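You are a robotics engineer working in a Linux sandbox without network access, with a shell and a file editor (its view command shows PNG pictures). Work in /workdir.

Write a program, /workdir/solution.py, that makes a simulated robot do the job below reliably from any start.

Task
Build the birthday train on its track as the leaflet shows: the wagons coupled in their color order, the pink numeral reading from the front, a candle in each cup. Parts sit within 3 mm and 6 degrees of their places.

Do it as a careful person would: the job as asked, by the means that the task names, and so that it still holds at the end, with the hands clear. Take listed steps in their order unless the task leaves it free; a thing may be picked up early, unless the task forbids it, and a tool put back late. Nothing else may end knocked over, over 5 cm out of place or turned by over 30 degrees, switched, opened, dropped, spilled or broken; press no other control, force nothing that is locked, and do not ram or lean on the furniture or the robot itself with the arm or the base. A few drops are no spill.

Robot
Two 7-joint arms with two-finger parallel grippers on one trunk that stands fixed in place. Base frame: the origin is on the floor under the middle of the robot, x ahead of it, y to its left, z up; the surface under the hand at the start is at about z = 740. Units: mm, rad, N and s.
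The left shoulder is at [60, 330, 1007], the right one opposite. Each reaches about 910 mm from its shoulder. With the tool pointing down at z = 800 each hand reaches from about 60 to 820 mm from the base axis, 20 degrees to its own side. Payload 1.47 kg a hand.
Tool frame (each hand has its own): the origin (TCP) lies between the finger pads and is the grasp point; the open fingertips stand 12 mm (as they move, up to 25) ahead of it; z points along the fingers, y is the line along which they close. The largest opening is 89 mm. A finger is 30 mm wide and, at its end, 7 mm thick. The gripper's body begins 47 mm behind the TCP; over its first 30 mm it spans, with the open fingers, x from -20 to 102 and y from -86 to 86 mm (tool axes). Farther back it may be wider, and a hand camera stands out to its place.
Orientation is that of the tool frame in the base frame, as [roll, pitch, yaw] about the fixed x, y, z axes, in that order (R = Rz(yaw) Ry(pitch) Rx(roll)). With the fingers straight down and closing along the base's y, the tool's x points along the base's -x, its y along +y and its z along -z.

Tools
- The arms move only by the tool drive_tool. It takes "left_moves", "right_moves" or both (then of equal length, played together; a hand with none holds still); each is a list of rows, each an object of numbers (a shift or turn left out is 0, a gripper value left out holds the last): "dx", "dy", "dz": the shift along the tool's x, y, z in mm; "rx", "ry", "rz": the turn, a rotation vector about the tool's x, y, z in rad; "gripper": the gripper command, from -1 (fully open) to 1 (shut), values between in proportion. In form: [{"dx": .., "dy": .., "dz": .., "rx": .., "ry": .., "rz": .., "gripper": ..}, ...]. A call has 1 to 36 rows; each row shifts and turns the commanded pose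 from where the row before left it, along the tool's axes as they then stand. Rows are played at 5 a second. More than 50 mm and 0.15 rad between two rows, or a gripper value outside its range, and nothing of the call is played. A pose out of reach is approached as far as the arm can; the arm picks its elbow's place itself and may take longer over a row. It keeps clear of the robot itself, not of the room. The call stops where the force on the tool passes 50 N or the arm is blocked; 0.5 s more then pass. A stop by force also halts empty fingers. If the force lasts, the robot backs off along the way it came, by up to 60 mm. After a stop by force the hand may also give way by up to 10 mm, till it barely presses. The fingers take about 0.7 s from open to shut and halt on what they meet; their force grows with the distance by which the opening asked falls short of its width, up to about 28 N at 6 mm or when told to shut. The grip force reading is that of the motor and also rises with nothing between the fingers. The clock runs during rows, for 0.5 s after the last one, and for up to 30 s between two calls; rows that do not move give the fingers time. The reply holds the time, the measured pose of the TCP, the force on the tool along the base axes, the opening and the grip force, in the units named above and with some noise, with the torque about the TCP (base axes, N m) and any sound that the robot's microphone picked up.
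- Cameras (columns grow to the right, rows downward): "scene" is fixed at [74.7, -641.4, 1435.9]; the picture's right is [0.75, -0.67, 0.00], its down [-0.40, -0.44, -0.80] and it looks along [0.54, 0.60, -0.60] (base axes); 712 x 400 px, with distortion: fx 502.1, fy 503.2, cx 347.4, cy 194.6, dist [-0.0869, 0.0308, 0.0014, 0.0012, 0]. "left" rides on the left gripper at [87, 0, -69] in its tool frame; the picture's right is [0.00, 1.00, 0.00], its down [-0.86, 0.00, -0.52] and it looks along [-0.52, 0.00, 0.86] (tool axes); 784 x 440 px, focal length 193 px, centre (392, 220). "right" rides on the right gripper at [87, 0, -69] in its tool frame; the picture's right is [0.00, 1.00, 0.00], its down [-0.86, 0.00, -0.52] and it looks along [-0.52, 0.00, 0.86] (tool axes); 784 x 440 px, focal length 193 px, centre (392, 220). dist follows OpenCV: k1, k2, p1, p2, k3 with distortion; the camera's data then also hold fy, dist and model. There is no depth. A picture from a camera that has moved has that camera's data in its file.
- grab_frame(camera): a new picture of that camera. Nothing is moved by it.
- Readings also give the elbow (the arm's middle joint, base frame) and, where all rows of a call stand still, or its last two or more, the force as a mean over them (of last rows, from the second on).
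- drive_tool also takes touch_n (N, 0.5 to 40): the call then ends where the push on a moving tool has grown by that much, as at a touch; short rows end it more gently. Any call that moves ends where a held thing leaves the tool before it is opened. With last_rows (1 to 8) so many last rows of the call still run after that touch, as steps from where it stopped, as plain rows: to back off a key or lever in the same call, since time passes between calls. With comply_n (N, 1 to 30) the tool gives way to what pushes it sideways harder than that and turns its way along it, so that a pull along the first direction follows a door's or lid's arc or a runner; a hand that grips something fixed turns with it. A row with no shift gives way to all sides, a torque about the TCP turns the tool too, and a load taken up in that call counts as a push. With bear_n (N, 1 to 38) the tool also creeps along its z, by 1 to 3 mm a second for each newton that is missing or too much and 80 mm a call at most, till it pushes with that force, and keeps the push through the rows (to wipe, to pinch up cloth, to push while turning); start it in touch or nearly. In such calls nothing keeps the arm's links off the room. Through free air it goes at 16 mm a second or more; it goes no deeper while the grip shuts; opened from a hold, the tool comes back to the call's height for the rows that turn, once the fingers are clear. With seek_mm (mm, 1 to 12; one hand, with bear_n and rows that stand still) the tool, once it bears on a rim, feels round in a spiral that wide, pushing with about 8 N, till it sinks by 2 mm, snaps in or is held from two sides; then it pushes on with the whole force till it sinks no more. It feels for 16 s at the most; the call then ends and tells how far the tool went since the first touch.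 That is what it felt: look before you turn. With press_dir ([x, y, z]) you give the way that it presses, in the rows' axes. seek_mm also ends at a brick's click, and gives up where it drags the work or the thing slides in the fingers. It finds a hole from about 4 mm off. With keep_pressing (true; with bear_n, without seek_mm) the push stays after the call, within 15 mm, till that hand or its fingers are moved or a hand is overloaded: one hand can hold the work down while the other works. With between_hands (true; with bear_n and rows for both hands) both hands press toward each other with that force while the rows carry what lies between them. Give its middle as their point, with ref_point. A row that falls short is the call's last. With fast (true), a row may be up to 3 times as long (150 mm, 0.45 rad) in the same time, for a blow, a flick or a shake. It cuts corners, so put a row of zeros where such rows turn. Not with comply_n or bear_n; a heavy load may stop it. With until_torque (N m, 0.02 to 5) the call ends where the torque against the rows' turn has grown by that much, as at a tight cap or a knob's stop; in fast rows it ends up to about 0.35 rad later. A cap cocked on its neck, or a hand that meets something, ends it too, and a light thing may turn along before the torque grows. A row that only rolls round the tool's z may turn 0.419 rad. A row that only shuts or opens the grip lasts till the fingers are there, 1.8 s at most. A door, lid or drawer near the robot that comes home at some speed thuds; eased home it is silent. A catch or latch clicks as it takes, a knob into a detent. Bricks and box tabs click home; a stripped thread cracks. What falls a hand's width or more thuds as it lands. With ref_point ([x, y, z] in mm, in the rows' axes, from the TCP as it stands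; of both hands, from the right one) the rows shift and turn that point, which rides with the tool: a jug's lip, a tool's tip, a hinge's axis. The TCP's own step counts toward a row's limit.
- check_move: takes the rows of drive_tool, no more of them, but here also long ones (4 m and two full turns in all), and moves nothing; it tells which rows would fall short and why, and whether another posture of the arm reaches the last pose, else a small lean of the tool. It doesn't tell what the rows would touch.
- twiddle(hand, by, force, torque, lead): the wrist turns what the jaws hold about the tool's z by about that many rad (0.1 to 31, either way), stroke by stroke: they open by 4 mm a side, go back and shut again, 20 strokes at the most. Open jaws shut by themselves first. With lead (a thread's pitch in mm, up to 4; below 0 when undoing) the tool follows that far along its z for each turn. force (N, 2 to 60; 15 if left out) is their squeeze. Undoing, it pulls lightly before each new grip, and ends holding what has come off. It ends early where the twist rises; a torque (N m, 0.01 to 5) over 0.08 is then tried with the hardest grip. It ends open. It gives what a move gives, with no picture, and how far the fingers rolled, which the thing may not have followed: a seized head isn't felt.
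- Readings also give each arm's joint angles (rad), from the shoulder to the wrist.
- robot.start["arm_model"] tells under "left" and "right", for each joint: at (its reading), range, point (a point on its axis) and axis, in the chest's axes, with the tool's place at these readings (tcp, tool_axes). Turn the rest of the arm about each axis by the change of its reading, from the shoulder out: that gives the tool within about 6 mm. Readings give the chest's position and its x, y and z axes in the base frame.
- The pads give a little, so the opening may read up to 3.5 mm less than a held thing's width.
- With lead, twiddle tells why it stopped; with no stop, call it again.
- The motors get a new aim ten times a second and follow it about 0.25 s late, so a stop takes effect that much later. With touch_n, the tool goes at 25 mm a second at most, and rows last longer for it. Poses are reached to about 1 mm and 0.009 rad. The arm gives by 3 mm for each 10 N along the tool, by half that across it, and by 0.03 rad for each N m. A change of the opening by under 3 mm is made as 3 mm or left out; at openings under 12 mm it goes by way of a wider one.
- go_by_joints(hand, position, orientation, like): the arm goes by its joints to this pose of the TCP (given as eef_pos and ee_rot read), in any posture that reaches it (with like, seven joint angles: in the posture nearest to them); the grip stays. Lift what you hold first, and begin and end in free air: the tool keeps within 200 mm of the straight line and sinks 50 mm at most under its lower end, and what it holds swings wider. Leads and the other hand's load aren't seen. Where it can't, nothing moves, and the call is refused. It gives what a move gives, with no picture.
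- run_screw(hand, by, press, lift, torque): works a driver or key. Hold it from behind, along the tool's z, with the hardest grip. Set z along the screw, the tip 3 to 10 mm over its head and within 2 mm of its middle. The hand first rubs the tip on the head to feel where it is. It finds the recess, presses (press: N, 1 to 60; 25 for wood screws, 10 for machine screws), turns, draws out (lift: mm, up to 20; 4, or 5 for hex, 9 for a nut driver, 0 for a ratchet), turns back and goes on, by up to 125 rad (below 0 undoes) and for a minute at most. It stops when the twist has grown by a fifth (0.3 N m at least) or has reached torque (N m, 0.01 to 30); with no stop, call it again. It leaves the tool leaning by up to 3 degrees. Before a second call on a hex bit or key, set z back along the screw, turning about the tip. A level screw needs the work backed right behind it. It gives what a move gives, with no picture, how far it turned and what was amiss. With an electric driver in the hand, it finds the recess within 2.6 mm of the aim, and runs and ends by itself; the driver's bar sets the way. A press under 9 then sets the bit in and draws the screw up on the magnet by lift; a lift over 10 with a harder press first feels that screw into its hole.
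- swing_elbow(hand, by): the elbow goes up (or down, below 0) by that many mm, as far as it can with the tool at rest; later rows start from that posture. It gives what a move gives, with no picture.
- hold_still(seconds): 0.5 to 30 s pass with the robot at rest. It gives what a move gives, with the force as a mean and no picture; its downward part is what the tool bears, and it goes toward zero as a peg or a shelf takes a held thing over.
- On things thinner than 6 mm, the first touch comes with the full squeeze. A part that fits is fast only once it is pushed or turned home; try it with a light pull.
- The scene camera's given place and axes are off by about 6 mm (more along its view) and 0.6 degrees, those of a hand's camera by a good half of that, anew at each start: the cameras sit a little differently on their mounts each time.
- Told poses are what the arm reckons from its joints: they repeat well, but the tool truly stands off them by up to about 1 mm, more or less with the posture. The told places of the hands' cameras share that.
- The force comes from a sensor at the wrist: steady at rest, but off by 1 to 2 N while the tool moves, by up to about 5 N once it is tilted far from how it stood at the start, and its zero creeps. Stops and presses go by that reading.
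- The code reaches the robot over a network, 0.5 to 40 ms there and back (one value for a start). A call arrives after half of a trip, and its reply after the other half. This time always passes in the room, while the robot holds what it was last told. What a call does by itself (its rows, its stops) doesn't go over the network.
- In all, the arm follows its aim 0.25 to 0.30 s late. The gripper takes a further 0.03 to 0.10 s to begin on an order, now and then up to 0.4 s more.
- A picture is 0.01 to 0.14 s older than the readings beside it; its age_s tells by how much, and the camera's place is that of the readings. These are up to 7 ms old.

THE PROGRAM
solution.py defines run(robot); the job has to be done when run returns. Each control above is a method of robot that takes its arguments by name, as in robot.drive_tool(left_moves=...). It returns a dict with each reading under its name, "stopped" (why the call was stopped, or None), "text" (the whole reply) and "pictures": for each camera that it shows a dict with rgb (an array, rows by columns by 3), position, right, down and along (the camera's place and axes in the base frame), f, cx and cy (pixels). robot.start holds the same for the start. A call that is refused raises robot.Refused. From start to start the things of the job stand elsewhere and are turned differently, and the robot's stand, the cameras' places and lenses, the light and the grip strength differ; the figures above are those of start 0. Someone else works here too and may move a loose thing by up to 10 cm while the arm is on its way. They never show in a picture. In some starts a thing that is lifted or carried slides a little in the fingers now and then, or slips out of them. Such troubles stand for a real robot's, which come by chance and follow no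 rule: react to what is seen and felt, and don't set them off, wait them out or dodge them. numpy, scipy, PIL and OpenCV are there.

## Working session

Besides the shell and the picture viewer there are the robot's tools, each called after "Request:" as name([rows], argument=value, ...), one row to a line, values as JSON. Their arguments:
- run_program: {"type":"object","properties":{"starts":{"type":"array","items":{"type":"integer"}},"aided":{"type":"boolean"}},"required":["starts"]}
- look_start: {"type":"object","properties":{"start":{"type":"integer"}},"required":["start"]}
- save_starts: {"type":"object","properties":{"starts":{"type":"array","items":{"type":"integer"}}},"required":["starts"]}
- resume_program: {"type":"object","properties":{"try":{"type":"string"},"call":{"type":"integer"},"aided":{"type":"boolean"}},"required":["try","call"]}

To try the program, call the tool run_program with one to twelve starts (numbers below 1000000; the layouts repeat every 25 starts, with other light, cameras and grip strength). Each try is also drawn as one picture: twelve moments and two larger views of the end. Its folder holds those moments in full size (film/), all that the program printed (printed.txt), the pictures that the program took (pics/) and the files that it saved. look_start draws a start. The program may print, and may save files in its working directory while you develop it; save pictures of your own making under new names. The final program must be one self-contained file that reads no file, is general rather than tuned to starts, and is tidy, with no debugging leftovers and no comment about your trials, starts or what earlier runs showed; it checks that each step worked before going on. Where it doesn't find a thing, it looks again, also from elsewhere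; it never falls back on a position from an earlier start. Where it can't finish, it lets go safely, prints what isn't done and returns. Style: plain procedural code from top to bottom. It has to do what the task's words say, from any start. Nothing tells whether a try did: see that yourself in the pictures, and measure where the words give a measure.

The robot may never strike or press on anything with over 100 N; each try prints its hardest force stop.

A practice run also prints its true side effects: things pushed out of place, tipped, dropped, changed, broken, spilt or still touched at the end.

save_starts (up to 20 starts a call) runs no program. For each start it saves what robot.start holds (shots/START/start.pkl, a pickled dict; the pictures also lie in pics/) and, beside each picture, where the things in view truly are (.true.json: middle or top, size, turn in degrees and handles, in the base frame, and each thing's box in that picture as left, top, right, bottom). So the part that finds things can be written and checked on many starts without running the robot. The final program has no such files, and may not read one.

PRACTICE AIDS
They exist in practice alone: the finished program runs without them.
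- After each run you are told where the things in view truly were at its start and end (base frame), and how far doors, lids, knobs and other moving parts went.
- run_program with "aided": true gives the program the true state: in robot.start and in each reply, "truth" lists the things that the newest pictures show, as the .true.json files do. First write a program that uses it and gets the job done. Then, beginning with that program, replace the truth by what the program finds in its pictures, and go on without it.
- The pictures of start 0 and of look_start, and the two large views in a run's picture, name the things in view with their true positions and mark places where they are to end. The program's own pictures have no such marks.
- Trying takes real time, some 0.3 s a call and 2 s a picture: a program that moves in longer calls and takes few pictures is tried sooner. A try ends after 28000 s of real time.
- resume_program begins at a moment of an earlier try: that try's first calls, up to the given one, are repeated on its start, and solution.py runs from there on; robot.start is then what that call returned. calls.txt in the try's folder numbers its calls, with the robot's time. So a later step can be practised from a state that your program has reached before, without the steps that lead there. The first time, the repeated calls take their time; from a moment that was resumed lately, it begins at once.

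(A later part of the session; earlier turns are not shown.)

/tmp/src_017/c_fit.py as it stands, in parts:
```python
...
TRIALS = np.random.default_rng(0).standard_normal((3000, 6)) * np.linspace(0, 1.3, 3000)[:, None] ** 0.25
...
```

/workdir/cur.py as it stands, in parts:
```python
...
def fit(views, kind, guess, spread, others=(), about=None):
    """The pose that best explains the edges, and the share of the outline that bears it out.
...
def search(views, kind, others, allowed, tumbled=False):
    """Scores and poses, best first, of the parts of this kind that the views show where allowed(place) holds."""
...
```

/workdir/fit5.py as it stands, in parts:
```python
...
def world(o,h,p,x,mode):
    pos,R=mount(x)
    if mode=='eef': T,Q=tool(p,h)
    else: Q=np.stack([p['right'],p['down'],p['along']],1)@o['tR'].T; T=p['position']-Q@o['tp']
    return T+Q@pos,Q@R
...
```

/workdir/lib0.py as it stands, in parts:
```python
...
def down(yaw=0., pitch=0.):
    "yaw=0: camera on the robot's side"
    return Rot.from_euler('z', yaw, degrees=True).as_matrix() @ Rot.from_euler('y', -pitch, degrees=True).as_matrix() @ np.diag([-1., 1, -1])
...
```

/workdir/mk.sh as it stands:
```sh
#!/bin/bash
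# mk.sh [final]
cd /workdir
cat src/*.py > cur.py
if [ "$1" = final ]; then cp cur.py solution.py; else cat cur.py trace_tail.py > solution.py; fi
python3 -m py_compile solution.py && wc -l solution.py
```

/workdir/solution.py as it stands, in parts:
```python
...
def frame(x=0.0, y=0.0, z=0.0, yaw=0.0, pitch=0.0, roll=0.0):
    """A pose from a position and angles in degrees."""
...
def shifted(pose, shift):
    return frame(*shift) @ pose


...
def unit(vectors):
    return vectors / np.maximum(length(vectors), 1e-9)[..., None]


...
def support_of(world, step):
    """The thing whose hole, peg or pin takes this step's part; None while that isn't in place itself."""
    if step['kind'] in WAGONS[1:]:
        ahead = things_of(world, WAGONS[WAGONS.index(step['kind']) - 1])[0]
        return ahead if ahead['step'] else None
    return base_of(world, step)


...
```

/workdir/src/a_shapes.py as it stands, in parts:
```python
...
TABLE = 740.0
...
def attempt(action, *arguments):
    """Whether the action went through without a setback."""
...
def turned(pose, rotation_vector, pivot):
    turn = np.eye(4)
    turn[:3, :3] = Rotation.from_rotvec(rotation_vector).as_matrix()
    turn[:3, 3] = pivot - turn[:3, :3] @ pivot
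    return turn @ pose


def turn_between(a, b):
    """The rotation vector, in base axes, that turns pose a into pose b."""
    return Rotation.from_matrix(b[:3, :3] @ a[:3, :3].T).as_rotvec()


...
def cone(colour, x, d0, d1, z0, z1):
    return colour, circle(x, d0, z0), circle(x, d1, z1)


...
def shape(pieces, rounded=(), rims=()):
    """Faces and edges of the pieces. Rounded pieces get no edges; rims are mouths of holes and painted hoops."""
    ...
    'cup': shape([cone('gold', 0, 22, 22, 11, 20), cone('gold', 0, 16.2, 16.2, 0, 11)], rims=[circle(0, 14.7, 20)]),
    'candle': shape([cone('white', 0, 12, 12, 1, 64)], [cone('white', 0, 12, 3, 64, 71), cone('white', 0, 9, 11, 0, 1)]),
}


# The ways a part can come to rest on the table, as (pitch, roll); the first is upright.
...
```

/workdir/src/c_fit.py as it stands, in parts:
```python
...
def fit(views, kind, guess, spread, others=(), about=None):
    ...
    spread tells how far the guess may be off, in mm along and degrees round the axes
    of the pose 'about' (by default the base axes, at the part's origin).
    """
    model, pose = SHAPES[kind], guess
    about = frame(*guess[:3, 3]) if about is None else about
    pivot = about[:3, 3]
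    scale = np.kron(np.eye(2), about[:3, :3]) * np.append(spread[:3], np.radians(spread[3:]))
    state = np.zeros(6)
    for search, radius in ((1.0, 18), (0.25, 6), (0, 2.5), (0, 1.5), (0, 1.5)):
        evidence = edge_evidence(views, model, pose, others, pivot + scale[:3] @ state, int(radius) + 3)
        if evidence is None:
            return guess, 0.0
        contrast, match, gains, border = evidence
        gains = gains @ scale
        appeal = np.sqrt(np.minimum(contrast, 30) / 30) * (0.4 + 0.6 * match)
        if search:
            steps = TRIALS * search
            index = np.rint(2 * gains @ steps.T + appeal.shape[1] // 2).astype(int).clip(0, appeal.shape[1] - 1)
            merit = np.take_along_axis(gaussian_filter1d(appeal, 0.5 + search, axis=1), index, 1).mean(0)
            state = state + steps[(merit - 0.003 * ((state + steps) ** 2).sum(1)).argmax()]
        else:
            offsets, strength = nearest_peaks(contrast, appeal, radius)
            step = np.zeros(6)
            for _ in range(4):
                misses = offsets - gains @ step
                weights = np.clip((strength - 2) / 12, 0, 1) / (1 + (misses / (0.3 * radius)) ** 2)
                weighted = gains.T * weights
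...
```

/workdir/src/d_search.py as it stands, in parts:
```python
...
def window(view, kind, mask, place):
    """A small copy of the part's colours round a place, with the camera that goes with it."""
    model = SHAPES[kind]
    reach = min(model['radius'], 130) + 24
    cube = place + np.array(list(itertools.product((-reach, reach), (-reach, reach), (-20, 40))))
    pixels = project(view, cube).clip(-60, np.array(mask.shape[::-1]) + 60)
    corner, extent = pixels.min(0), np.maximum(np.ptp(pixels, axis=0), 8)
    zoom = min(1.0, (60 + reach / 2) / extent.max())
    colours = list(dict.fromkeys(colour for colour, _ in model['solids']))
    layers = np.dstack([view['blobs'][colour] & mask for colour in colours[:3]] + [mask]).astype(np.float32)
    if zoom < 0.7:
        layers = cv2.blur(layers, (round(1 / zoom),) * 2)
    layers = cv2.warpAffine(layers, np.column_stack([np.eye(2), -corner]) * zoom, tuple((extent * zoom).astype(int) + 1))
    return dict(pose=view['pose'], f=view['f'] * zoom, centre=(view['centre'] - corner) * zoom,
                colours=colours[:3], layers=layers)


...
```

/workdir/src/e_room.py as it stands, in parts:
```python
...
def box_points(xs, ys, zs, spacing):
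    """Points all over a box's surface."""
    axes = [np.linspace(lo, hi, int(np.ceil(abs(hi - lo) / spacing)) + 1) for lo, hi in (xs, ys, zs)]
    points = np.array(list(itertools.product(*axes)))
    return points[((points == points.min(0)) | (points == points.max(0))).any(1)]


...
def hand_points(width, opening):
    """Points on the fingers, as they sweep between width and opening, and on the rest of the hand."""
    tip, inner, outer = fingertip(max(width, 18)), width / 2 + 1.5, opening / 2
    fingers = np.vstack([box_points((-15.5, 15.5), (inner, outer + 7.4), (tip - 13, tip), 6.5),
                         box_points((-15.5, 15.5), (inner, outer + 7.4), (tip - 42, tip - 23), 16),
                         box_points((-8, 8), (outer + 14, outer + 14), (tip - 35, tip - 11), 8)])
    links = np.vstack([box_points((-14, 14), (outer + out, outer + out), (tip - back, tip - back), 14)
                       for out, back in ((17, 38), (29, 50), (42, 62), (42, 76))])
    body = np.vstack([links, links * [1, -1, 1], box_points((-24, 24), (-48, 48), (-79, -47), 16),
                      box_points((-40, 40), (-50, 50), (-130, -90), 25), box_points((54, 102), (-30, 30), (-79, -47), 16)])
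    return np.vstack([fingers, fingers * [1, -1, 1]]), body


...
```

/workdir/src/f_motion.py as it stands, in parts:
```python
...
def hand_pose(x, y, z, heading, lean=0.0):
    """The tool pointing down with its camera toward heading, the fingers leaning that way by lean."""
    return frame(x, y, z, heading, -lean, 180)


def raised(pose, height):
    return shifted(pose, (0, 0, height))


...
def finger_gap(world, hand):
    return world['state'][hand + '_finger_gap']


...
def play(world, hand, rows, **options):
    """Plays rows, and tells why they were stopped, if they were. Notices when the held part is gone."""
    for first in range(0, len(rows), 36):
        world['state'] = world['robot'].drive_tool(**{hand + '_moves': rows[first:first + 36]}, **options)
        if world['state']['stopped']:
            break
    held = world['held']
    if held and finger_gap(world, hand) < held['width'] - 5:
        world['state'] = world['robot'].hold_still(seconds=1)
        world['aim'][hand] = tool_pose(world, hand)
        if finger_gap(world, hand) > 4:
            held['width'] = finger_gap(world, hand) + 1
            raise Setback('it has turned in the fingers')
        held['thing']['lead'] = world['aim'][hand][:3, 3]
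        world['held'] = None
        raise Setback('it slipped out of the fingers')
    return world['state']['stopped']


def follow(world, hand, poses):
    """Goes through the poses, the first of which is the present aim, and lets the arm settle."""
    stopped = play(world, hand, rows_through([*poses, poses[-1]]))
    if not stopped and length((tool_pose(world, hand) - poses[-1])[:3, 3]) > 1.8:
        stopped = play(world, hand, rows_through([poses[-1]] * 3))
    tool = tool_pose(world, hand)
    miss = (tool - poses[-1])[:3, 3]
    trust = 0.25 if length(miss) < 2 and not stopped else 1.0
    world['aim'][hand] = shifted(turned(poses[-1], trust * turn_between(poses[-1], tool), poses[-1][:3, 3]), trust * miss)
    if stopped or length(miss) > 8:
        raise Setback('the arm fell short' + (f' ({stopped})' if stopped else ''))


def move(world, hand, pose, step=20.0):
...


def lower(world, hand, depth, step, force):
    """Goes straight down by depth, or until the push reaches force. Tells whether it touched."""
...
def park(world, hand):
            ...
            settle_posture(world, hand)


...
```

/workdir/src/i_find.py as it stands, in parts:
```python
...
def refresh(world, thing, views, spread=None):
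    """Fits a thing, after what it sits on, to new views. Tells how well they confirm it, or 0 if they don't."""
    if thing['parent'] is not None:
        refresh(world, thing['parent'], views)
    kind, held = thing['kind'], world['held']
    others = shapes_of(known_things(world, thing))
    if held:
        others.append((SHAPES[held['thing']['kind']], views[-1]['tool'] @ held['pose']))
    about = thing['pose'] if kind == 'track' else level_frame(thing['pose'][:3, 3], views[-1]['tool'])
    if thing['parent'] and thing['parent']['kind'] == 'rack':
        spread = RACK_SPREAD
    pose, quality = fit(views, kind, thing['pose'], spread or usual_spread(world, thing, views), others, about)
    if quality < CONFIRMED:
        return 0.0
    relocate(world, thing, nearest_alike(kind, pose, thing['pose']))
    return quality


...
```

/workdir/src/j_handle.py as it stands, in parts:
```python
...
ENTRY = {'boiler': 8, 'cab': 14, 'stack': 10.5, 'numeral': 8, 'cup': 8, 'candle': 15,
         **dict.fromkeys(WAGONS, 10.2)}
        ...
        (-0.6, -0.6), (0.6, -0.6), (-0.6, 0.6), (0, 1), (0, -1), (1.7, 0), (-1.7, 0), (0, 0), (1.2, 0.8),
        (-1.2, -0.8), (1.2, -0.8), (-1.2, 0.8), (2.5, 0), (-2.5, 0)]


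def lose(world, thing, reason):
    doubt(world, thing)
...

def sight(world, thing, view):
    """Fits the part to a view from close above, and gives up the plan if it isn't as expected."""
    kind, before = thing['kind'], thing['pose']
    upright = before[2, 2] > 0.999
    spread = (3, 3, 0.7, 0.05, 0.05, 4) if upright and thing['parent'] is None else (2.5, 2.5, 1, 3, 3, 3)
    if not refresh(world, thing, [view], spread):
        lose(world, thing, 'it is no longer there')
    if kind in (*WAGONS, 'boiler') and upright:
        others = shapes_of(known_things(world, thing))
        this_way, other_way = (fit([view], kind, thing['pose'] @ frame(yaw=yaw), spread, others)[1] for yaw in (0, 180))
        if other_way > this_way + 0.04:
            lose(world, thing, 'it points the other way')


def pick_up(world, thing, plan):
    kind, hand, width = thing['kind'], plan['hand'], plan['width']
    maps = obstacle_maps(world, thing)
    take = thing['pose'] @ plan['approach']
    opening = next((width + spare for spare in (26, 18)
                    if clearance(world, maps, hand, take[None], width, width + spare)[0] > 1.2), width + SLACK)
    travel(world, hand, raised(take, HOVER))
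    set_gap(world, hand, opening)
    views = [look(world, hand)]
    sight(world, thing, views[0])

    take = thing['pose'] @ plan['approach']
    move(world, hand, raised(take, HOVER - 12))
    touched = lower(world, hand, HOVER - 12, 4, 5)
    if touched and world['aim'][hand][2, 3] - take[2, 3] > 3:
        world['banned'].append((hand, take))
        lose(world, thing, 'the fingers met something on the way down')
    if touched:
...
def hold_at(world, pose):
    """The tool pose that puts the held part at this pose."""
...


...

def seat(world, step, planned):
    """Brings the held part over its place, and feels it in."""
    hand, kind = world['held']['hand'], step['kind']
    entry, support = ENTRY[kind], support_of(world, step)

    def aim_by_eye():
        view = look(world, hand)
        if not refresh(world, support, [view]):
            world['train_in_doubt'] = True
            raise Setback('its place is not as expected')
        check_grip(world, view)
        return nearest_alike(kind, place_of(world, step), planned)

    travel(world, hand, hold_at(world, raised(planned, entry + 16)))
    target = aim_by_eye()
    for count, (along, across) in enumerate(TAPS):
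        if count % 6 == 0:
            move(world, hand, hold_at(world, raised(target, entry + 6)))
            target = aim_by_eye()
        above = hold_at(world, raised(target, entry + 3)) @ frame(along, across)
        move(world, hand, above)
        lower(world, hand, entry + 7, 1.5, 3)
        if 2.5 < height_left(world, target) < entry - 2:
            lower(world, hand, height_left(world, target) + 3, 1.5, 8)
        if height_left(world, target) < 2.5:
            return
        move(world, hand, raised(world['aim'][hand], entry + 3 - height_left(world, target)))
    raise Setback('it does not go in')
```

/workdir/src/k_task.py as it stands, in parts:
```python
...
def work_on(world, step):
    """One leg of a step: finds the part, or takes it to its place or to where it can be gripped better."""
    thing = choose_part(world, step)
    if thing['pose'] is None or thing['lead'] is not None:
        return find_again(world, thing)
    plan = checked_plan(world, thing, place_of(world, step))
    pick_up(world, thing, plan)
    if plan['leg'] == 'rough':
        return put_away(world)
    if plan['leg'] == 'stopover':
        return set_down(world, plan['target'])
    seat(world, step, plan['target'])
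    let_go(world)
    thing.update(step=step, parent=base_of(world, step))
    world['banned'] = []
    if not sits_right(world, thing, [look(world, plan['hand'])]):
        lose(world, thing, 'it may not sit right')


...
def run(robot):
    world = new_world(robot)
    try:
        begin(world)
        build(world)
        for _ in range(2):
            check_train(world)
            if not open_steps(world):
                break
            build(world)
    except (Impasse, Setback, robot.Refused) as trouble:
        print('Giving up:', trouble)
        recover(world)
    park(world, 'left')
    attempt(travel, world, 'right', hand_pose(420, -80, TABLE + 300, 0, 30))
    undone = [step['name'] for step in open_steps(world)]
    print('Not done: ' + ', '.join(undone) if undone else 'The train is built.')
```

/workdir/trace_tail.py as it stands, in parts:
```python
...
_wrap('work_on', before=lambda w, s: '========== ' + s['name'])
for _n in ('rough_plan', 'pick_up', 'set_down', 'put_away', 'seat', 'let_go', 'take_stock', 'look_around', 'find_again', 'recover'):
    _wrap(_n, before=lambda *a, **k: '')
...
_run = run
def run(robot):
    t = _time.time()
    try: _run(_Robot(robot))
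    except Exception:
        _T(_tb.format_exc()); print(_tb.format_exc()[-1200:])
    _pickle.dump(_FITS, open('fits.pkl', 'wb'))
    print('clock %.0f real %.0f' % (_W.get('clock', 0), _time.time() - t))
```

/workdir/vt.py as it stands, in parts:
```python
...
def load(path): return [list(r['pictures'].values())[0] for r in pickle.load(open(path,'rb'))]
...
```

View /workdir/view/a.png

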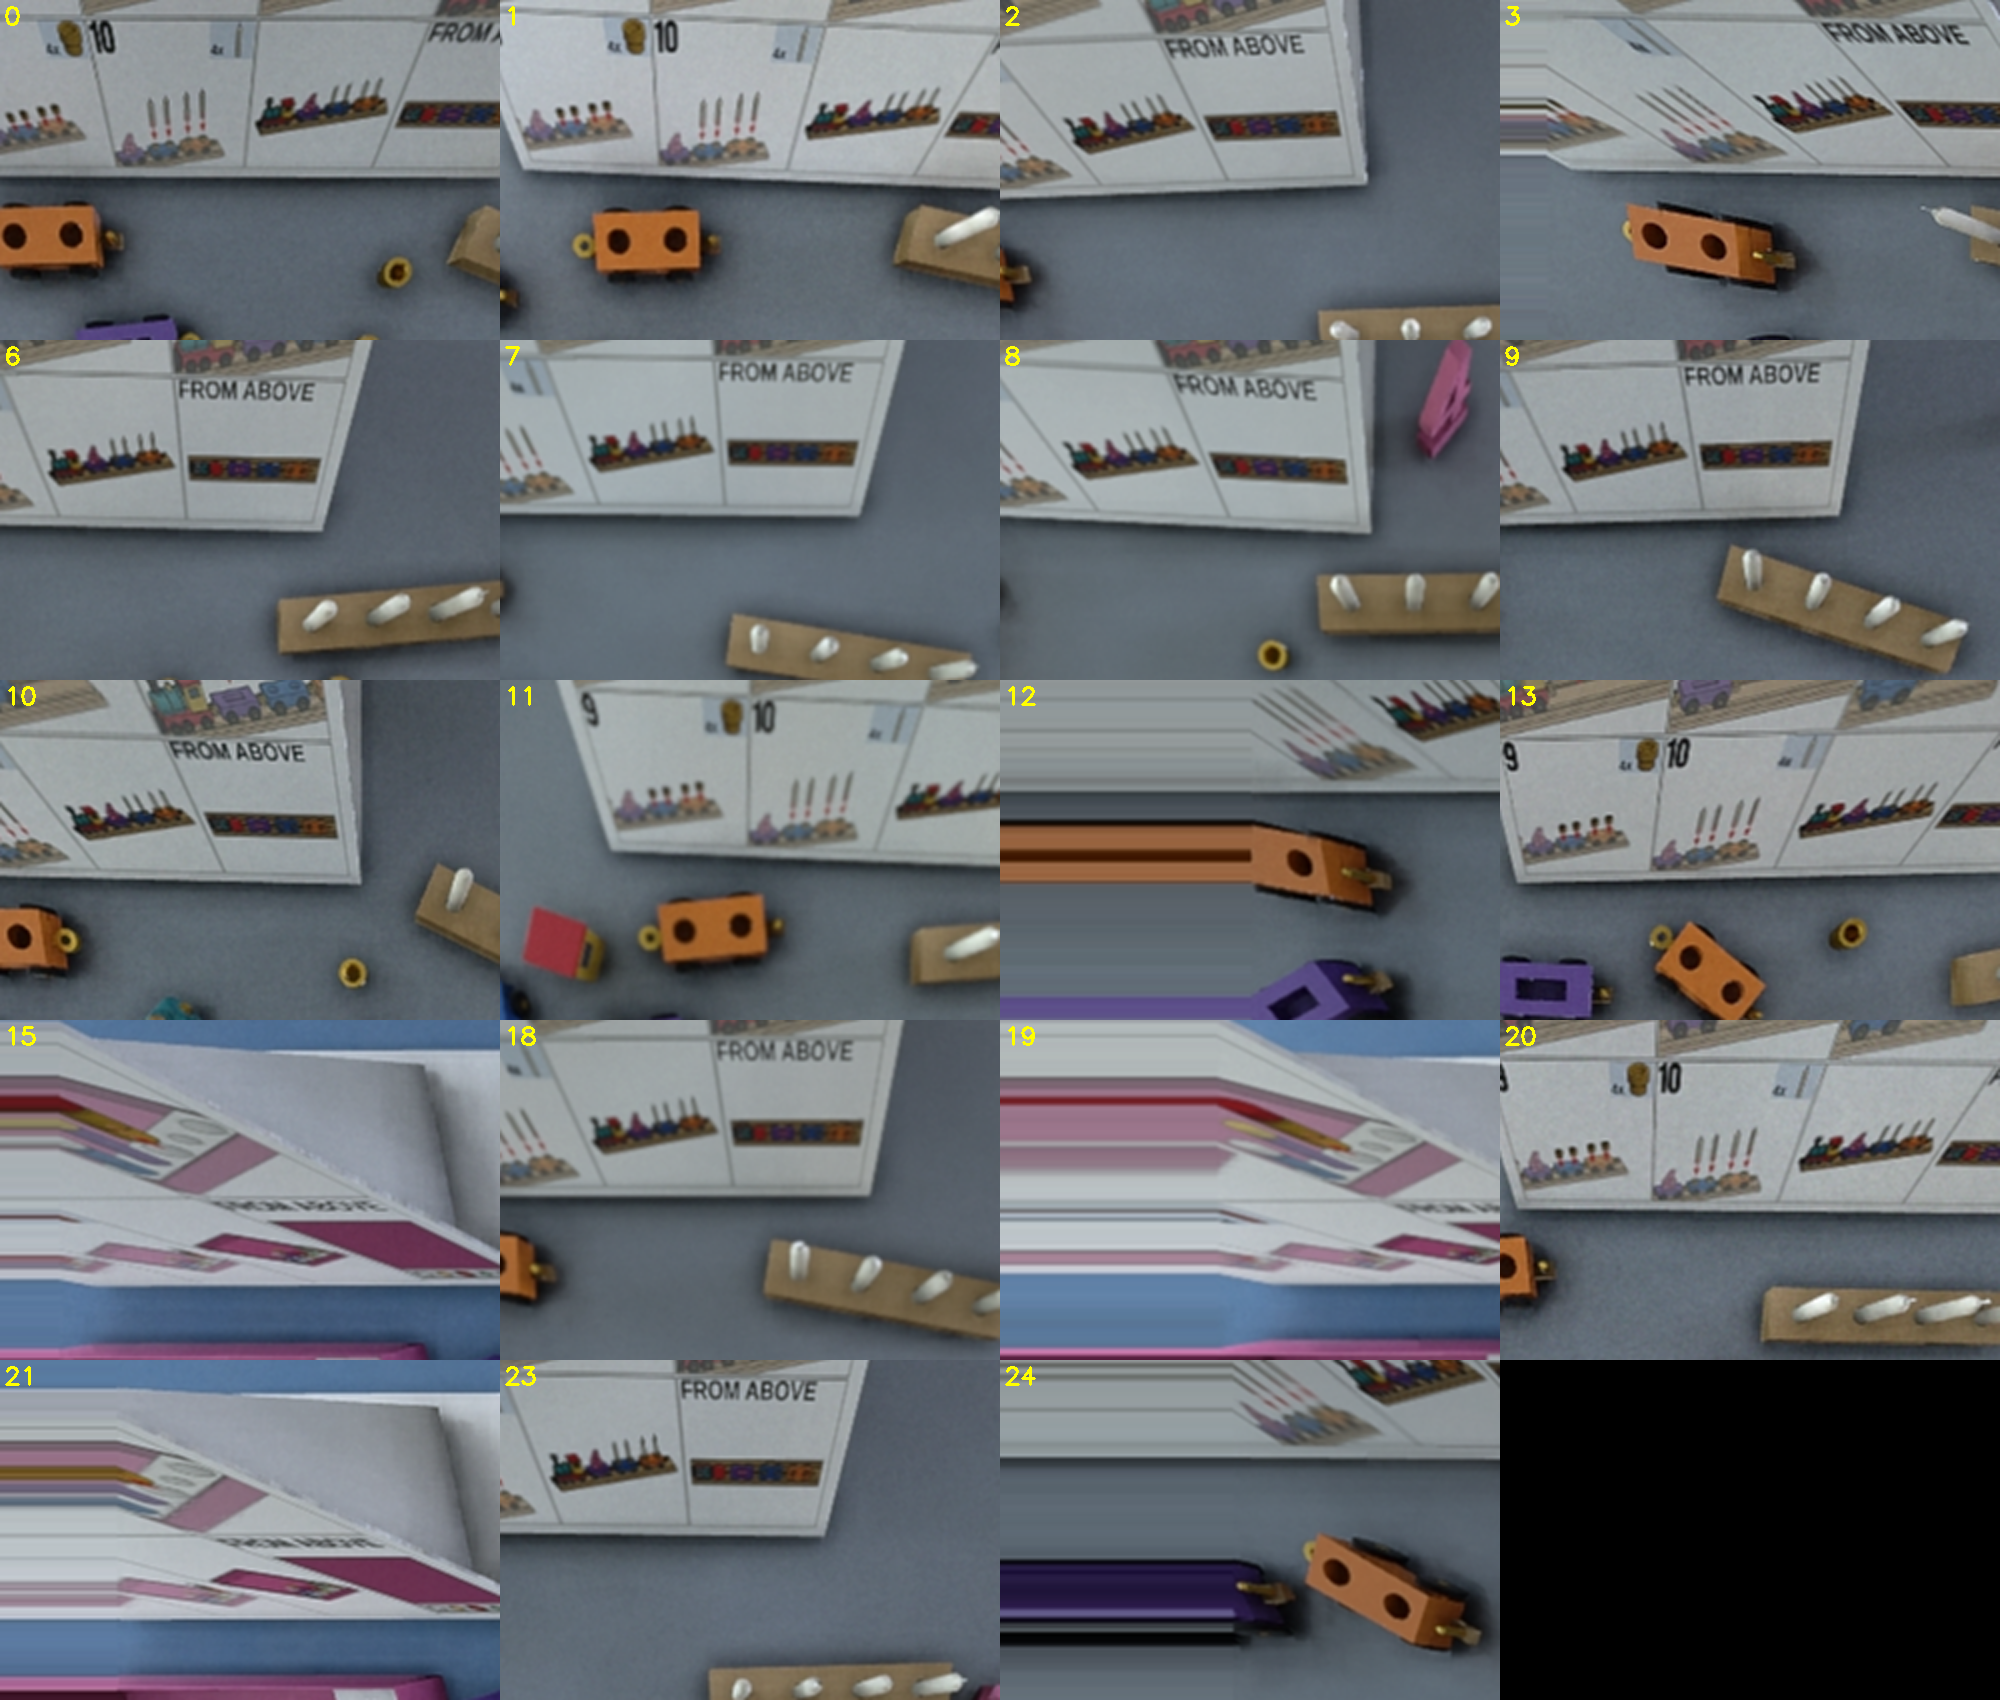

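```bash
cd /workdir && ls runs/019_start27 | grep -v "^view" ; ls runs/019_start27/film runs/019_start27/pics | head -30; ls runs/019_start27/pics | tail -4; cat wagstat.py; tail -3 runs/019_start27/calls.txt
```

```text
calls.txt
film
film.png
fits.pkl
pics
printed.txt
solution.py
trace.txt
runs/019_start27/film:
00_0s.png
01_27s.png
02_60s.png
03_82s.png
04_106s.png
05_131s.png
06_168s.png
07_208s.png
08_263s.png
09_334s.png
10_395s.png
11_487s.png

runs/019_start27/pics:
000_left.json
000_left.png
000_right.json
000_right.png
000_scene.json
000_scene.png
006_right.json
006_right.png
009_right.json
009_right.png
011_right.json
011_right.png
014_right.json
014_right.png
020_left.json
341_left.json
341_left.png
343_left.json
343_left.png
import sys, glob, pickle, numpy as np
for run in sorted(glob.glob(f'/workdir/runs/{sys.argv[1]}_start*'), key=lambda r: int(r.split('start')[-1])):
    hist={}; tr=None
    for f in sorted(glob.glob(run+'/view*.pkl')):
        T={t['name']:t for t in pickle.load(open(f,'rb'))['truth'] or []}
        tr=T.get('train track',tr)
        if not tr: continue
        a=np.radians(tr['yaw']); ax=np.array([np.cos(a),np.sin(a)])
        for i,k in enumerate(('purple','blue','orange')):
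            t=T.get(k+' wagon')
            if t and abs(t['centre'][2]-767)<1.1:
                e=round(float((np.array(t['centre'][:2])-tr['centre'][:2])@ax-(-51+102*i)))
                h=hist.setdefault(k,[])
                if not h or h[-1][1]!=e: h.append((int(f[-7:-4]),e))
    print(run.split('start')[-1], ' | '.join(k[0]+' '+' '.join(f'{e:+d}@{v}' for v,e in h[:7]) for k,h in hist.items()))
305 481.0 s drive_tool
306 482.6 s go_by_joints
307 486.9 s drive_tool
```

```bash
cd /workdir && cat > endstat.py <<'E'
import sys, glob, pickle, numpy as np
NOM={'engine boiler':[-186.0],'smoke stack':[-199.3],'engine cab':[-132],'purple wagon':[-51.2],'blue wagon':[50.8],'orange wagon':[152.8],'number four':[-50],
     'candle cup':[30,74,132,176],'birthday candle':[30,74,132,176]}
allE={}
for run in sorted(sum((glob.glob(f'/workdir/runs/{n}_start*') for n in sys.argv[1].split(',')),[])):
    F=pickle.load(open(run+'/fits.pkl','rb'))
    yaws=[np.arctan2(f['result'][0][1,0],f['result'][0][0,0]) for f in F if f['kind']=='track' and 'guess' in f and f['result'][1]>0.6]
    a=np.angle(np.exp(1j*np.array(yaws)).mean()); ax=np.array([np.cos(a),np.sin(a)]); ay=np.array([-ax[1],ax[0]])
    last={}
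    for f in sorted(glob.glob(run+'/view*.pkl'))[-6:]:
        T=pickle.load(open(f,'rb'))['truth']
        tr=[t for t in T if t['name']=='train track']
        if not tr: continue
        tr=tr[0]
        for t in T:
            if t['name'] in NOM:
                d=np.array(t['centre'][:2])-tr['centre'][:2]; i=np.argmin(abs(d@ax-np.array(NOM[t['name']])))
                last[t['name'],i]=(d@ax-NOM[t['name']][i],d@ay)
    for k,e in last.items(): allE.setdefault(k,[]).append(e)
    w=max(last,key=lambda k:np.hypot(*last[k]))
    print(run.split('/')[-1],'yaw %.1f/%.0f'%(np.degrees(a),tr['yaw']),len(last),'worst',w[0],w[1],np.round(last[w],1))
for k in sorted(allE): e=np.array(allE[k]); print(k[0],k[1],len(e),'mean',e.mean(0).round(2),'sd',e.std(0).round(2),'max',np.hypot(*e.T).max().round(1))
E
python3 endstat.py 019
```

```text
019_start10 yaw -89.2/-89 15 worst smoke stack 0 [1.3 0.8]
019_start11 yaw -89.9/-90 15 worst candle cup 0 [1.  0.9]
019_start19 yaw -89.6/-90 15 worst birthday candle 2 [-1.  2.]
019_start22 yaw -84.0/-84 15 worst candle cup 3 [2.1 1.4]
019_start24 yaw -91.7/-92 15 worst birthday candle 1 [-0.   2.2]
019_start25 yaw -89.9/-90 15 worst candle cup 1 [1.  0.9]
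019_start27 yaw -92.0/-92 15 worst blue wagon 0 [2.2 0.9]
019_start3 yaw -90.1/-90 15 worst birthday candle 3 [-0.   2.5]
019_start30 yaw -178.4/-178 15 worst birthday candle 1 [-2. -0.]
019_start33 yaw -89.2/-89 15 worst birthday candle 0 [1.  2.5]
019_start37 yaw -89.9/-90 15 worst blue wagon 0 [ 2.2 -0.1]
019_start39 yaw -89.6/-90 15 worst birthday candle 0 [-1.   1.8]
birthday candle 0 12 mean [0.19 1.05] sd [0.92 0.7 ] max 2.7
birthday candle 1 12 mean [0.29 0.87] sd [1.15 0.77] max 2.4
birthday candle 2 12 mean [0.01 1.17] sd [0.98 0.6 ] max 2.3
birthday candle 3 12 mean [0.28 0.83] sd [1.11 0.87] max 2.5
blue wagon 0 12 mean [0.97 0.35] sd [0.83 0.66] max 2.4
candle cup 0 12 mean [0.27 0.96] sd [0.94 0.56] max 2.3
candle cup 1 12 mean [0.21 0.8 ] sd [0.84 0.66] max 2.2
candle cup 2 12 mean [0.   0.92] sd [0.98 0.6 ] max 2.2
candle cup 3 12 mean [0.2  0.75] sd [1.09 0.75] max 2.5
engine boiler 0 12 mean [0.06 0.25] sd [0.28 0.37] max 1.2
engine cab 0 12 mean [-0.16 -0.1 ] sd [0.39 0.47] max 1.4
number four 0 12 mean [0.23 0.22] sd [0.7  0.32] max 2.0
orange wagon 0 12 mean [0.38 0.72] sd [0.99 0.5 ] max 2.3
purple wagon 0 12 mean [0.67 0.15] sd [0.85 0.32] max 2.3
smoke stack 0 12 mean [0.44 0.46] sd [0.56 0.54] max 1.6
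```

```bash
cd /workdir && cat > biasstat.py <<'E'
import sys, glob, re, pickle, numpy as np
NAME={'purple':'purple wagon','blue':'blue wagon','orange':'orange wagon','cup':'candle cup','candle':'birthday candle'}
R={}
for run in sorted(sum((glob.glob(f'/workdir/runs/{n}_start*') for n in sys.argv[1].split(',')),[])):
    F=pickle.load(open(run+'/fits.pkl','rb')); txt=open(run+'/trace.txt').read()
    yaws=[np.arctan2(f['result'][0][1,0],f['result'][0][0,0]) for f in F if f['kind']=='track' and 'guess' in f and f['result'][1]>0.6]
    a=np.angle(np.exp(1j*np.array(yaws)).mean()); ax=np.array([np.cos(a),np.sin(a)]); ay=np.array([-ax[1],ax[0]])
    for blk in txt.split('work_on ========== ')[1:]:
        name=blk.split('\n')[0]; kind=name.split()[0]
        if kind not in NAME or ' seat' not in blk or 'sits_right' not in blk: continue
        m=re.search(r'make_view v(\d+) \((\S+) (\S+) (\S+) \| y(\S+) p(\S+)', blk.split('let_go')[1])
        T=pickle.load(open(run+'/view%03d.pkl'%int(m[1]),'rb'))['truth']; h=np.radians(float(m[5])); tool=np.array([float(m[2]),float(m[3])])
        hand=re.search(r'plan_transfer \S+ (\S+)',blk)[1]
        def near(n,p):
            c=[np.array(t['centre'][:2]) for t in T if t['name']==n]
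            return min(c,key=lambda q:np.hypot(*(q-p))) if c else None
        me=near(NAME[kind],tool); tr=near('train track',tool)
        if me is None or tr is None: continue
        if kind=='cup':
            i=int(name.split()[1])-1; w=near(NAME[('blue','orange')[i//2]],tool); ref=w+ax*(1.2+(-22,22)[i%2])
        elif kind=='candle': ref=near('candle cup',me)
        else: ref=tr+ax*{'purple':-51.2,'blue':50.8,'orange':152.8}[kind]
        if ref is None: continue
        e=me-ref; hx=np.array([np.cos(h),np.sin(h)]); hy=np.array([-hx[1],hx[0]])
        R.setdefault(kind,[]).append((e@hx,e@hy,e@ax,e@ay,(np.degrees(h-a)+180)%360-180,hand=='left'))
for k,v in R.items():
    v=np.array(v); print(k,len(v),'camera frame mean',v[:,:2].mean(0).round(2),'sd',v[:,:2].std(0).round(2),' track frame mean',v[:,2:4].mean(0).round(2),'sd',v[:,2:4].std(0).round(2))
    for c in (-180,-90,0,90):
        s=v[abs((v[:,4]-c+180)%360-180)<45]
        if len(s): print('     heading',c,len(s),'left %d'%s[:,5].sum(),'cam',s[:,:2].mean(0).round(2),s[:,:2].std(0).round(2))
E
python3 biasstat.py 017,018,019
```

```text
purple 34 camera frame mean [0.8  0.24] sd [0.76 0.42]  track frame mean [0.84 0.27] sd [0.71 0.4 ]
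     heading -180 4 left 4 cam [-0.19 -0.13] [0.7  0.46]
     heading 0 30 left 30 cam [0.93 0.29] [0.66 0.38]
blue 34 camera frame mean [0.75 0.01] sd [1.08 0.74]  track frame mean [0.92 0.47] sd [0.94 0.58]
     heading -180 8 left 8 cam [-0.34 -0.81] [0.77 0.34]
     heading 0 24 left 24 cam [1.12 0.34] [0.94 0.59]
     heading 90 2 left 2 cam [ 0.63 -0.71] [0.62 0.51]
orange 35 camera frame mean [0.7  0.15] sd [1.26 0.74]  track frame mean [0.74 0.52] sd [1.25 0.52]
     heading -180 8 left 4 cam [-0.02 -0.62] [0.61 0.58]
     heading 0 24 left 24 cam [1.  0.5] [1.37 0.52]
     heading 90 3 left 3 cam [ 0.3  -0.59] [0.28 0.44]
cup 136 camera frame mean [-0.71  0.2 ] sd [0.51 0.49]  track frame mean [-0.73  0.16] sd [0.51 0.49]
     heading -180 1 left 0 cam [ 0.2  -0.97] [0. 0.]
     heading 0 131 left 6 cam [-0.73  0.2 ] [0.51 0.48]
     heading 90 4 left 0 cam [-0.41  0.52] [0.15 0.47]
candle 133 camera frame mean [-0.09  1.34] sd [ 2.04 15.01]  track frame mean [ 0.14 -1.2 ] sd [ 1.   15.13]
     heading -180 41 left 0 cam [-0.56  4.1 ] [ 3.59 26.83]
     heading 0 88 left 0 cam [0.11 0.1 ] [0.38 0.43]
     heading 90 4 left 0 cam [0.31 0.17] [0.39 0.47]
```

```bash
cd /workdir && cat > execstat.py <<'E'
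import sys, glob, re, pickle, numpy as np
R={}
for run in sorted(sum((glob.glob(f'/workdir/runs/{n}_start*') for n in sys.argv[1].split(',')),[])):
    F=pickle.load(open(run+'/fits.pkl','rb')); txt=open(run+'/trace.txt').read()
    for blk in txt.split('work_on ========== ')[1:]:
        name=blk.split('\n')[0]; kind=name.split()[0]
        kind={'smoke':'stack'}.get(kind,kind)
        if ' seat' not in blk or 'sits_right' not in blk: continue
        hand=re.search(r'plan_transfer \S+ (\S+)',blk)[1]
        s,after=blk.split(' seat')[1].split('let_go')
        if s.count("{'touch_n': 3}")>1: continue
        seg=s.split('make_view')[-1]
        tool=np.array([float(x) for x in re.search(r'v\d+ \((\S+) (\S+) (\S+) \|',seg).groups()])
        held=[F[int(i)] for i in re.findall(r'fit(\d+) '+kind+' ',seg)][-3:]
        h=max(zip(held,(0,.08,.2)),key=lambda t:t[0]['result'][1]-t[1])[0]['result'][0]
        P=[np.array([float(x) for x in m.split()]) for m in re.findall(r'-> \[(.*?)\]',seg)]
        f=[F[int(i)] for i in re.findall(r'fit(\d+) '+kind+' ',after.split('sits_right')[0])][-1]
        place=f['guess'][:3,3]; r=place[:2]-[60,330 if hand=='left' else -330]; r/=np.hypot(*r); M=np.array([r,[-r[1],r[0]]])
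        R.setdefault(kind,[]).append(np.r_[M@(h[:3,3]+P[-2]-tool-place)[:2],M@(P[-1]-P[-2])[:2],M@(h[:3,3]+P[-1]-tool-place)[:2],M@(f['result'][0][:3,3]-place)[:2]])
for k,v in R.items():
    v=np.array(v); print('%-8s'%k,len(v),*['%s %s±%s'%(n,v[:,2*i:2*i+2].mean(0).round(2),v[:,2*i:2*i+2].std(0).round(2)) for i,n in enumerate(('above','drift','down','seen'))])
E
python3 execstat.py 018,019
```

```text
cab      18 above [ 0.13 -0.22]±[0.35 0.49] drift [0.17 0.05]±[0.37 0.36] down [ 0.3  -0.17]±[0.32 0.38] seen [-0.01 -0.11]±[0.32 0.54]
stack    17 above [-0.17  0.25]±[0.36 0.32] drift [ 0.44 -0.01]±[0.32 0.2 ] down [0.28 0.24]±[0.31 0.39] seen [ 0.21 -0.28]±[0.23 0.22]
purple   24 above [0.02 0.12]±[0.64 0.74] drift [0.18 0.02]±[0.49 0.34] down [0.2  0.14]±[0.55 0.83] seen [ 0.21 -0.02]±[0.55 0.75]
blue     23 above [0.04 0.04]±[0.44 0.36] drift [0.21 0.08]±[0.27 0.28] down [0.25 0.12]±[0.32 0.36] seen [ 0.3  -0.04]±[0.32 0.45]
orange   24 above [0.08 0.24]±[0.37 0.41] drift [ 0.26 -0.06]±[0.32 0.42] down [0.33 0.18]±[0.39 0.33] seen [ 0.28 -0.01]±[0.42 0.4 ]
cup      80 above [-0.02  0.04]±[0.37 0.38] drift [ 0.24 -0.05]±[0.31 0.29] down [ 0.22 -0.01]±[0.33 0.36] seen [0.29 0.36]±[0.24 0.24]
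candle   95 above [0.12 0.16]±[0.45 0.44] drift [ 0.21 -0.12]±[0.4  0.41] down [0.33 0.04]±[0.41 0.47] seen [ 0.24 -0.19]±[0.28 0.49]
boiler   14 above [-0.19  0.06]±[0.24 0.45] drift [ 0.47 -0.01]±[0.41 0.34] down [0.28 0.05]±[0.35 0.36] seen [ 0.23 -0.07]±[0.34 0.43]
numeral  12 above [-0.16  0.27]±[0.22 0.33] drift [ 0.23 -0.15]±[0.24 0.23] down [0.07 0.12]±[0.3  0.29] seen [0.21 0.24]±[0.25 0.37]
```

```bash
cd /workdir && python3 - <<'E'
import re
def sub(f,a,b):
    s=open(f).read(); assert s.count(a)==1,(f,a,s.count(a)); open(f,'w').write(s.replace(a,b))
sub('src/j_handle.py',"""        (-1.2, -0.8), (1.2, -0.8), (-1.2, 0.8), (2.5, 0), (-2.5, 0)]
""","""        (-1.2, -0.8), (1.2, -0.8), (-1.2, 0.8), (2.5, 0), (-2.5, 0)]
# How far the hand strays away from its shoulder on the way down.
DRIFT = 0.25
""")
sub('src/j_handle.py',"""    entry, support = ENTRY[kind], support_of(world, step)
""","""    entry, support = ENTRY[kind], support_of(world, step)
    inward = DRIFT * unit(world['shoulder'][hand][:2] - planned[:2, 3])
""")
sub('src/j_handle.py',"""        above = hold_at(world, raised(target, entry + 3)) @ frame(along, across)
        move(world, hand, above)
""","""        move(world, hand, hold_at(world, shifted(target, (*inward, entry + 3))) @ frame(along, across))
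""")
sub('src/f_motion.py',"""    if held and finger_gap(world, hand) < held['width'] - 5:""","""    if held and held['hand'] == hand and finger_gap(world, hand) < held['width'] - 5:""")
sub('src/i_find.py',"""    if thing['parent'] is not None:
        refresh(world, thing['parent'], views)
""","""    if not views:
        return 0.0
    if thing['parent'] is not None:
        refresh(world, thing['parent'], views)
""")
E
./mk.sh final; awk 'length>120{print FILENAME": "FNR": "length}' src/*.py; python3 -m pyflakes solution.py 2>&1 | head; python3 - <<'E'
import ast,re
s=open('/workdir/solution.py').read(); t=ast.parse(s)
names=[n.name for n in t.body if isinstance(n,(ast.FunctionDef,ast.ClassDef))]+[x.id for n in t.body if isinstance(n,ast.Assign) for tg in n.targets for x in ast.walk(tg) if isinstance(x,ast.Name)]
print([n for n in names if len(re.findall(r'\b'+n+r'\b',s))<2])
for f in ast.walk(t):
    if isinstance(f,ast.FunctionDef):
        st={x.id for x in ast.walk(f) if isinstance(x,ast.Name) and isinstance(x.ctx,ast.Store)}|{a.arg for a in f.args.args}
        ld={x.id for x in ast.walk(f) if isinstance(x,ast.Name) and isinstance(x.ctx,ast.Load)}
        if st-ld-{'_'}: print(f.name,st-ld-{'_'})
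        sh=st&set(names)
        if sh: print('  shadows',f.name,sh)
E
```

```text
1688 solution.py
src/a_shapes.py: 195: 121
src/d_search.py: 61: 121
src/e_room.py: 85: 123
src/f_motion.py: 81: 122
python3.13: No module named pyflakes
['run']
  shadows seen_edges {'sight'}
  shadows fit {'search'}
  shadows blob_places {'sight'}
  shadows find_fixture {'seat'}
  shadows free_seats {'seat'}
  shadows look_closely {'seat'}
  shadows find_again {'seat'}
```

```bash
cd /workdir && python3 - <<'E'
import re
def sub(f,a,b,n=1):
    s=open(f).read(); assert s.count(a)==n,(f,a,s.count(a)); open(f,'w').write(s.replace(a,b))
sub('src/a_shapes.py',"""    'candle': shape([cone('white', 0, 12, 12, 1, 64)], [cone('white', 0, 12, 3, 64, 71), cone('white', 0, 9, 11, 0, 1)]),
}

""","""    'candle': shape([cone('white', 0, 12, 12, 1, 64)],
                    [cone('white', 0, 12, 3, 64, 71), cone('white', 0, 9, 11, 0, 1)]),
}
""")
sub('src/d_search.py',"""    layers = cv2.warpAffine(layers, np.column_stack([np.eye(2), -corner]) * zoom, tuple((extent * zoom).astype(int) + 1))
""","""    size = tuple((extent * zoom).astype(int) + 1)
    layers = cv2.warpAffine(layers, np.column_stack([np.eye(2), -corner]) * zoom, size)
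""")
sub('src/e_room.py',"""                      box_points((-40, 40), (-50, 50), (-130, -90), 25), box_points((54, 102), (-30, 30), (-79, -47), 16)])
""","""                      box_points((-40, 40), (-50, 50), (-130, -90), 25),
                      box_points((54, 102), (-30, 30), (-79, -47), 16)])
""")
sub('src/f_motion.py',"""    world['aim'][hand] = shifted(turned(poses[-1], trust * turn_between(poses[-1], tool), poses[-1][:3, 3]), trust * miss)
""","""    turn = turn_between(poses[-1], tool)
    world['aim'][hand] = shifted(turned(poses[-1], trust * turn, poses[-1][:3, 3]), trust * miss)
""")
# names that shadow functions
sub('src/j_handle.py',"def sight(world","def inspect(world")
sub('src/j_handle.py',"    sight(world, thing, views[0])","    inspect(world, thing, views[0])")
sub('src/j_handle.py',"def seat(world","def feel_in(world")
sub('src/k_task.py',"    seat(world, step, plan['target'])","    feel_in(world, step, plan['target'])")
sub('src/c_fit.py',"for search, radius in","for scatter, radius in")
sub('src/c_fit.py',"        if search:\n            steps = TRIALS * search","        if scatter:\n            steps = TRIALS * scatter")
sub('src/c_fit.py',"0.5 + search","0.5 + scatter")
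sub('src/k_task.py',"""    park(world, 'left')
    attempt(travel, world, 'right', hand_pose(420, -80, TABLE + 300, 0, 30))
""","""    stand_clear(world)
""")
sub('src/k_task.py',"""def run(robot):
""","""def stand_clear(world):
    \"\"\"Takes both hands well above the table.\"\"\"
    park(world, 'left')
    attempt(travel, world, 'right', hand_pose(420, -80, TABLE + 300, 0, 30))


def run(robot):
""")
sub('trace_tail.py',"'put_away', 'seat', 'let_go'","'put_away', 'feel_in', 'let_go'")
for f in ('tapstat.py','biasstat.py','execstat.py','stats.py'):
    s=open(f).read(); s=s.replace("' seat'","' feel_in'"); open(f,'w').write(s)
E
grep -n "seat" stats.py; cat >> trace_tail.py <<'E'
E
cat > push_tail.py <<'E'
_feel_in = feel_in
def feel_in(world, step, planned):
    _feel_in(world, step, planned)
    hand = world['held']['hand']
    def depth():
        st = world['state'] = world['robot'].hold_still(seconds=0.6)
        return st[hand + '_eef_pos'][2], st[hand + '_force'][2]
    z0 = depth(); aim = world['aim'][hand]
    lower(world, hand, 9, 0.5, 14)
    z1 = depth()
    print('%s: z %.1f F %.1f -> %.1f F %.1f' % (step['name'], *z0, *z1), [l for l in world['state']['text'].split('\n') if 'sound' in l.lower()])
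E
./mk.sh; cat push_tail.py >> solution.py; python3 -m py_compile solution.py
```

```text
1791 solution.py
```

```bash
cd /workdir && sed -i 's/lower(world, hand, 9, 0.5, 14)/print("  stopped:", lower(world, hand, 16, 0.8, 36))/' push_tail.py && ./mk.sh && cat push_tail.py >> solution.py && python3 -m py_compile solution.py
```

```text
1791 solution.py
```

Request:
run_program(starts=[52], aided=true)

```text
start 52: the program ran to its end; ended at 765 s after 429 calls; force stops 0; side effects: none; picture: runs/021_start52/film.png
truly, at the start (base frame, mm): train track middle [485.0, 108.0, 768.0], turned -92.0 degrees; engine boiler middle [584.0, 419.0, 767.0], turned -93.0 degrees; smoke stack middle [642.0, 533.0, 755.0], turned 38.0 degrees; engine cab middle [359.0, 302.0, 763.0], turned 159.0 degrees; purple wagon middle [640.0, 290.0, 755.0], turned -87.0 degrees; blue wagon middle [712.0, 445.0, 755.0], turned -86.0 degrees; orange wagon middle [731.0, 248.0, 755.0], turned -88.0 degrees; number four middle [643.0, 190.0, 772.0], turned -108.0 degrees; candle cup middle [615.0, -19.0, 750.0], turned -124.0 degrees; birthday candle middle [682.0, -78.0, 781.0], turned -89.0 degrees; candle cup middle [571.0, -153.0, 750.0], turned -151.0 degrees; birthday candle middle [683.0, -128.0, 781.0], turned -89.0 degrees; candle cup middle [563.0, -239.0, 750.0], turned 87.0 degrees; birthday candle middle [684.0, -178.0, 781.0], turned -89.0 degrees; candle cup middle [600.0, -309.0, 750.0], turned -75.0 degrees; birthday candle middle [685.0, -228.0, 781.0], turned -89.0 degrees
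truly, at the end (base frame, mm): train track middle [486.0, 108.0, 768.0], turned -92.0 degrees; engine boiler middle [493.0, 293.0, 801.0], turned -93.0 degrees; smoke stack middle [494.0, 306.0, 832.0], turned -44.0 degrees; engine cab middle [491.0, 240.0, 805.0], turned 88.0 degrees; purple wagon middle [489.0, 159.0, 767.0], turned -92.0 degrees; blue wagon middle [485.0, 58.0, 767.0], turned -92.0 degrees; orange wagon middle [481.0, -44.0, 767.0], turned -92.0 degrees; number four middle [489.0, 158.0, 806.0], turned -92.0 degrees; candle cup middle [486.0, 80.0, 784.0], turned 67.0 degrees; birthday candle middle [486.0, 80.0, 814.0], turned 162.0 degrees; candle cup middle [485.0, 35.0, 784.0], turned 35.0 degrees; birthday candle middle [485.0, 35.0, 814.0], turned -79.0 degrees; candle cup middle [483.0, -23.0, 784.0], turned -11.0 degrees; birthday candle middle [483.0, -23.0, 814.0], turned -77.0 degrees; candle cup middle [481.0, -67.0, 784.0], turned 64.0 degrees; birthday candle middle [481.0, -67.0, 814.0], turned 88.0 degrees
  stopped: False
boiler: z 814.3 F 0.0 -> 809.2 F 22.5 []
  stopped: False
cab: z 839.1 F 0.0 -> 834.4 F 22.2 []
  stopped: False
smoke stack: z 859.4 F 0.0 -> 853.0 F 18.0 []
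  stopped: False
purple wagon: z 797.3 F 0.1 -> 796.8 F 30.7 []
  stopped: False
blue wagon: z 797.1 F -0.1 -> 796.7 F 28.6 []
  stopped: False
orange wagon: z 797.4 F 0.2 -> 796.6 F 26.4 []
  stopped: False
numeral: z 828.9 F -0.1 -> 823.2 F 18.5 []
  stopped: False
cup 1: z 809.4 F -0.2 -> 807.2 F 27.1 []
  stopped: False
cup 2: z 809.7 F -0.3 -> 807.5 F 24.4 []
  stopped: False
cup 3: z 809.0 F -0.1 -> 807.6 F 27.2 []
cup 4: it slipped out of the fingers
cup 4: it slipped out of the fingers
cup 4: its place is not as expected
  stopped: False
cup 4: z 812.9 F -0.1 -> 807.7 F 21.5 []
  stopped: False
candle 1: z 844.6 F -0.1 -> 843.7 F 21.2 []
  stopped: False
candle 2: z 845.1 F 0.2 -> 844.0 F 23.1 []
  stopped: False
candle 3: z 844.9 F 0.0 -> 843.1 F 23.4 []
  stopped: False
candle 4: z 845.1 F -0.2 -> 843.1 F 22.9 []
The train is built.
clock 765 real 1093
```

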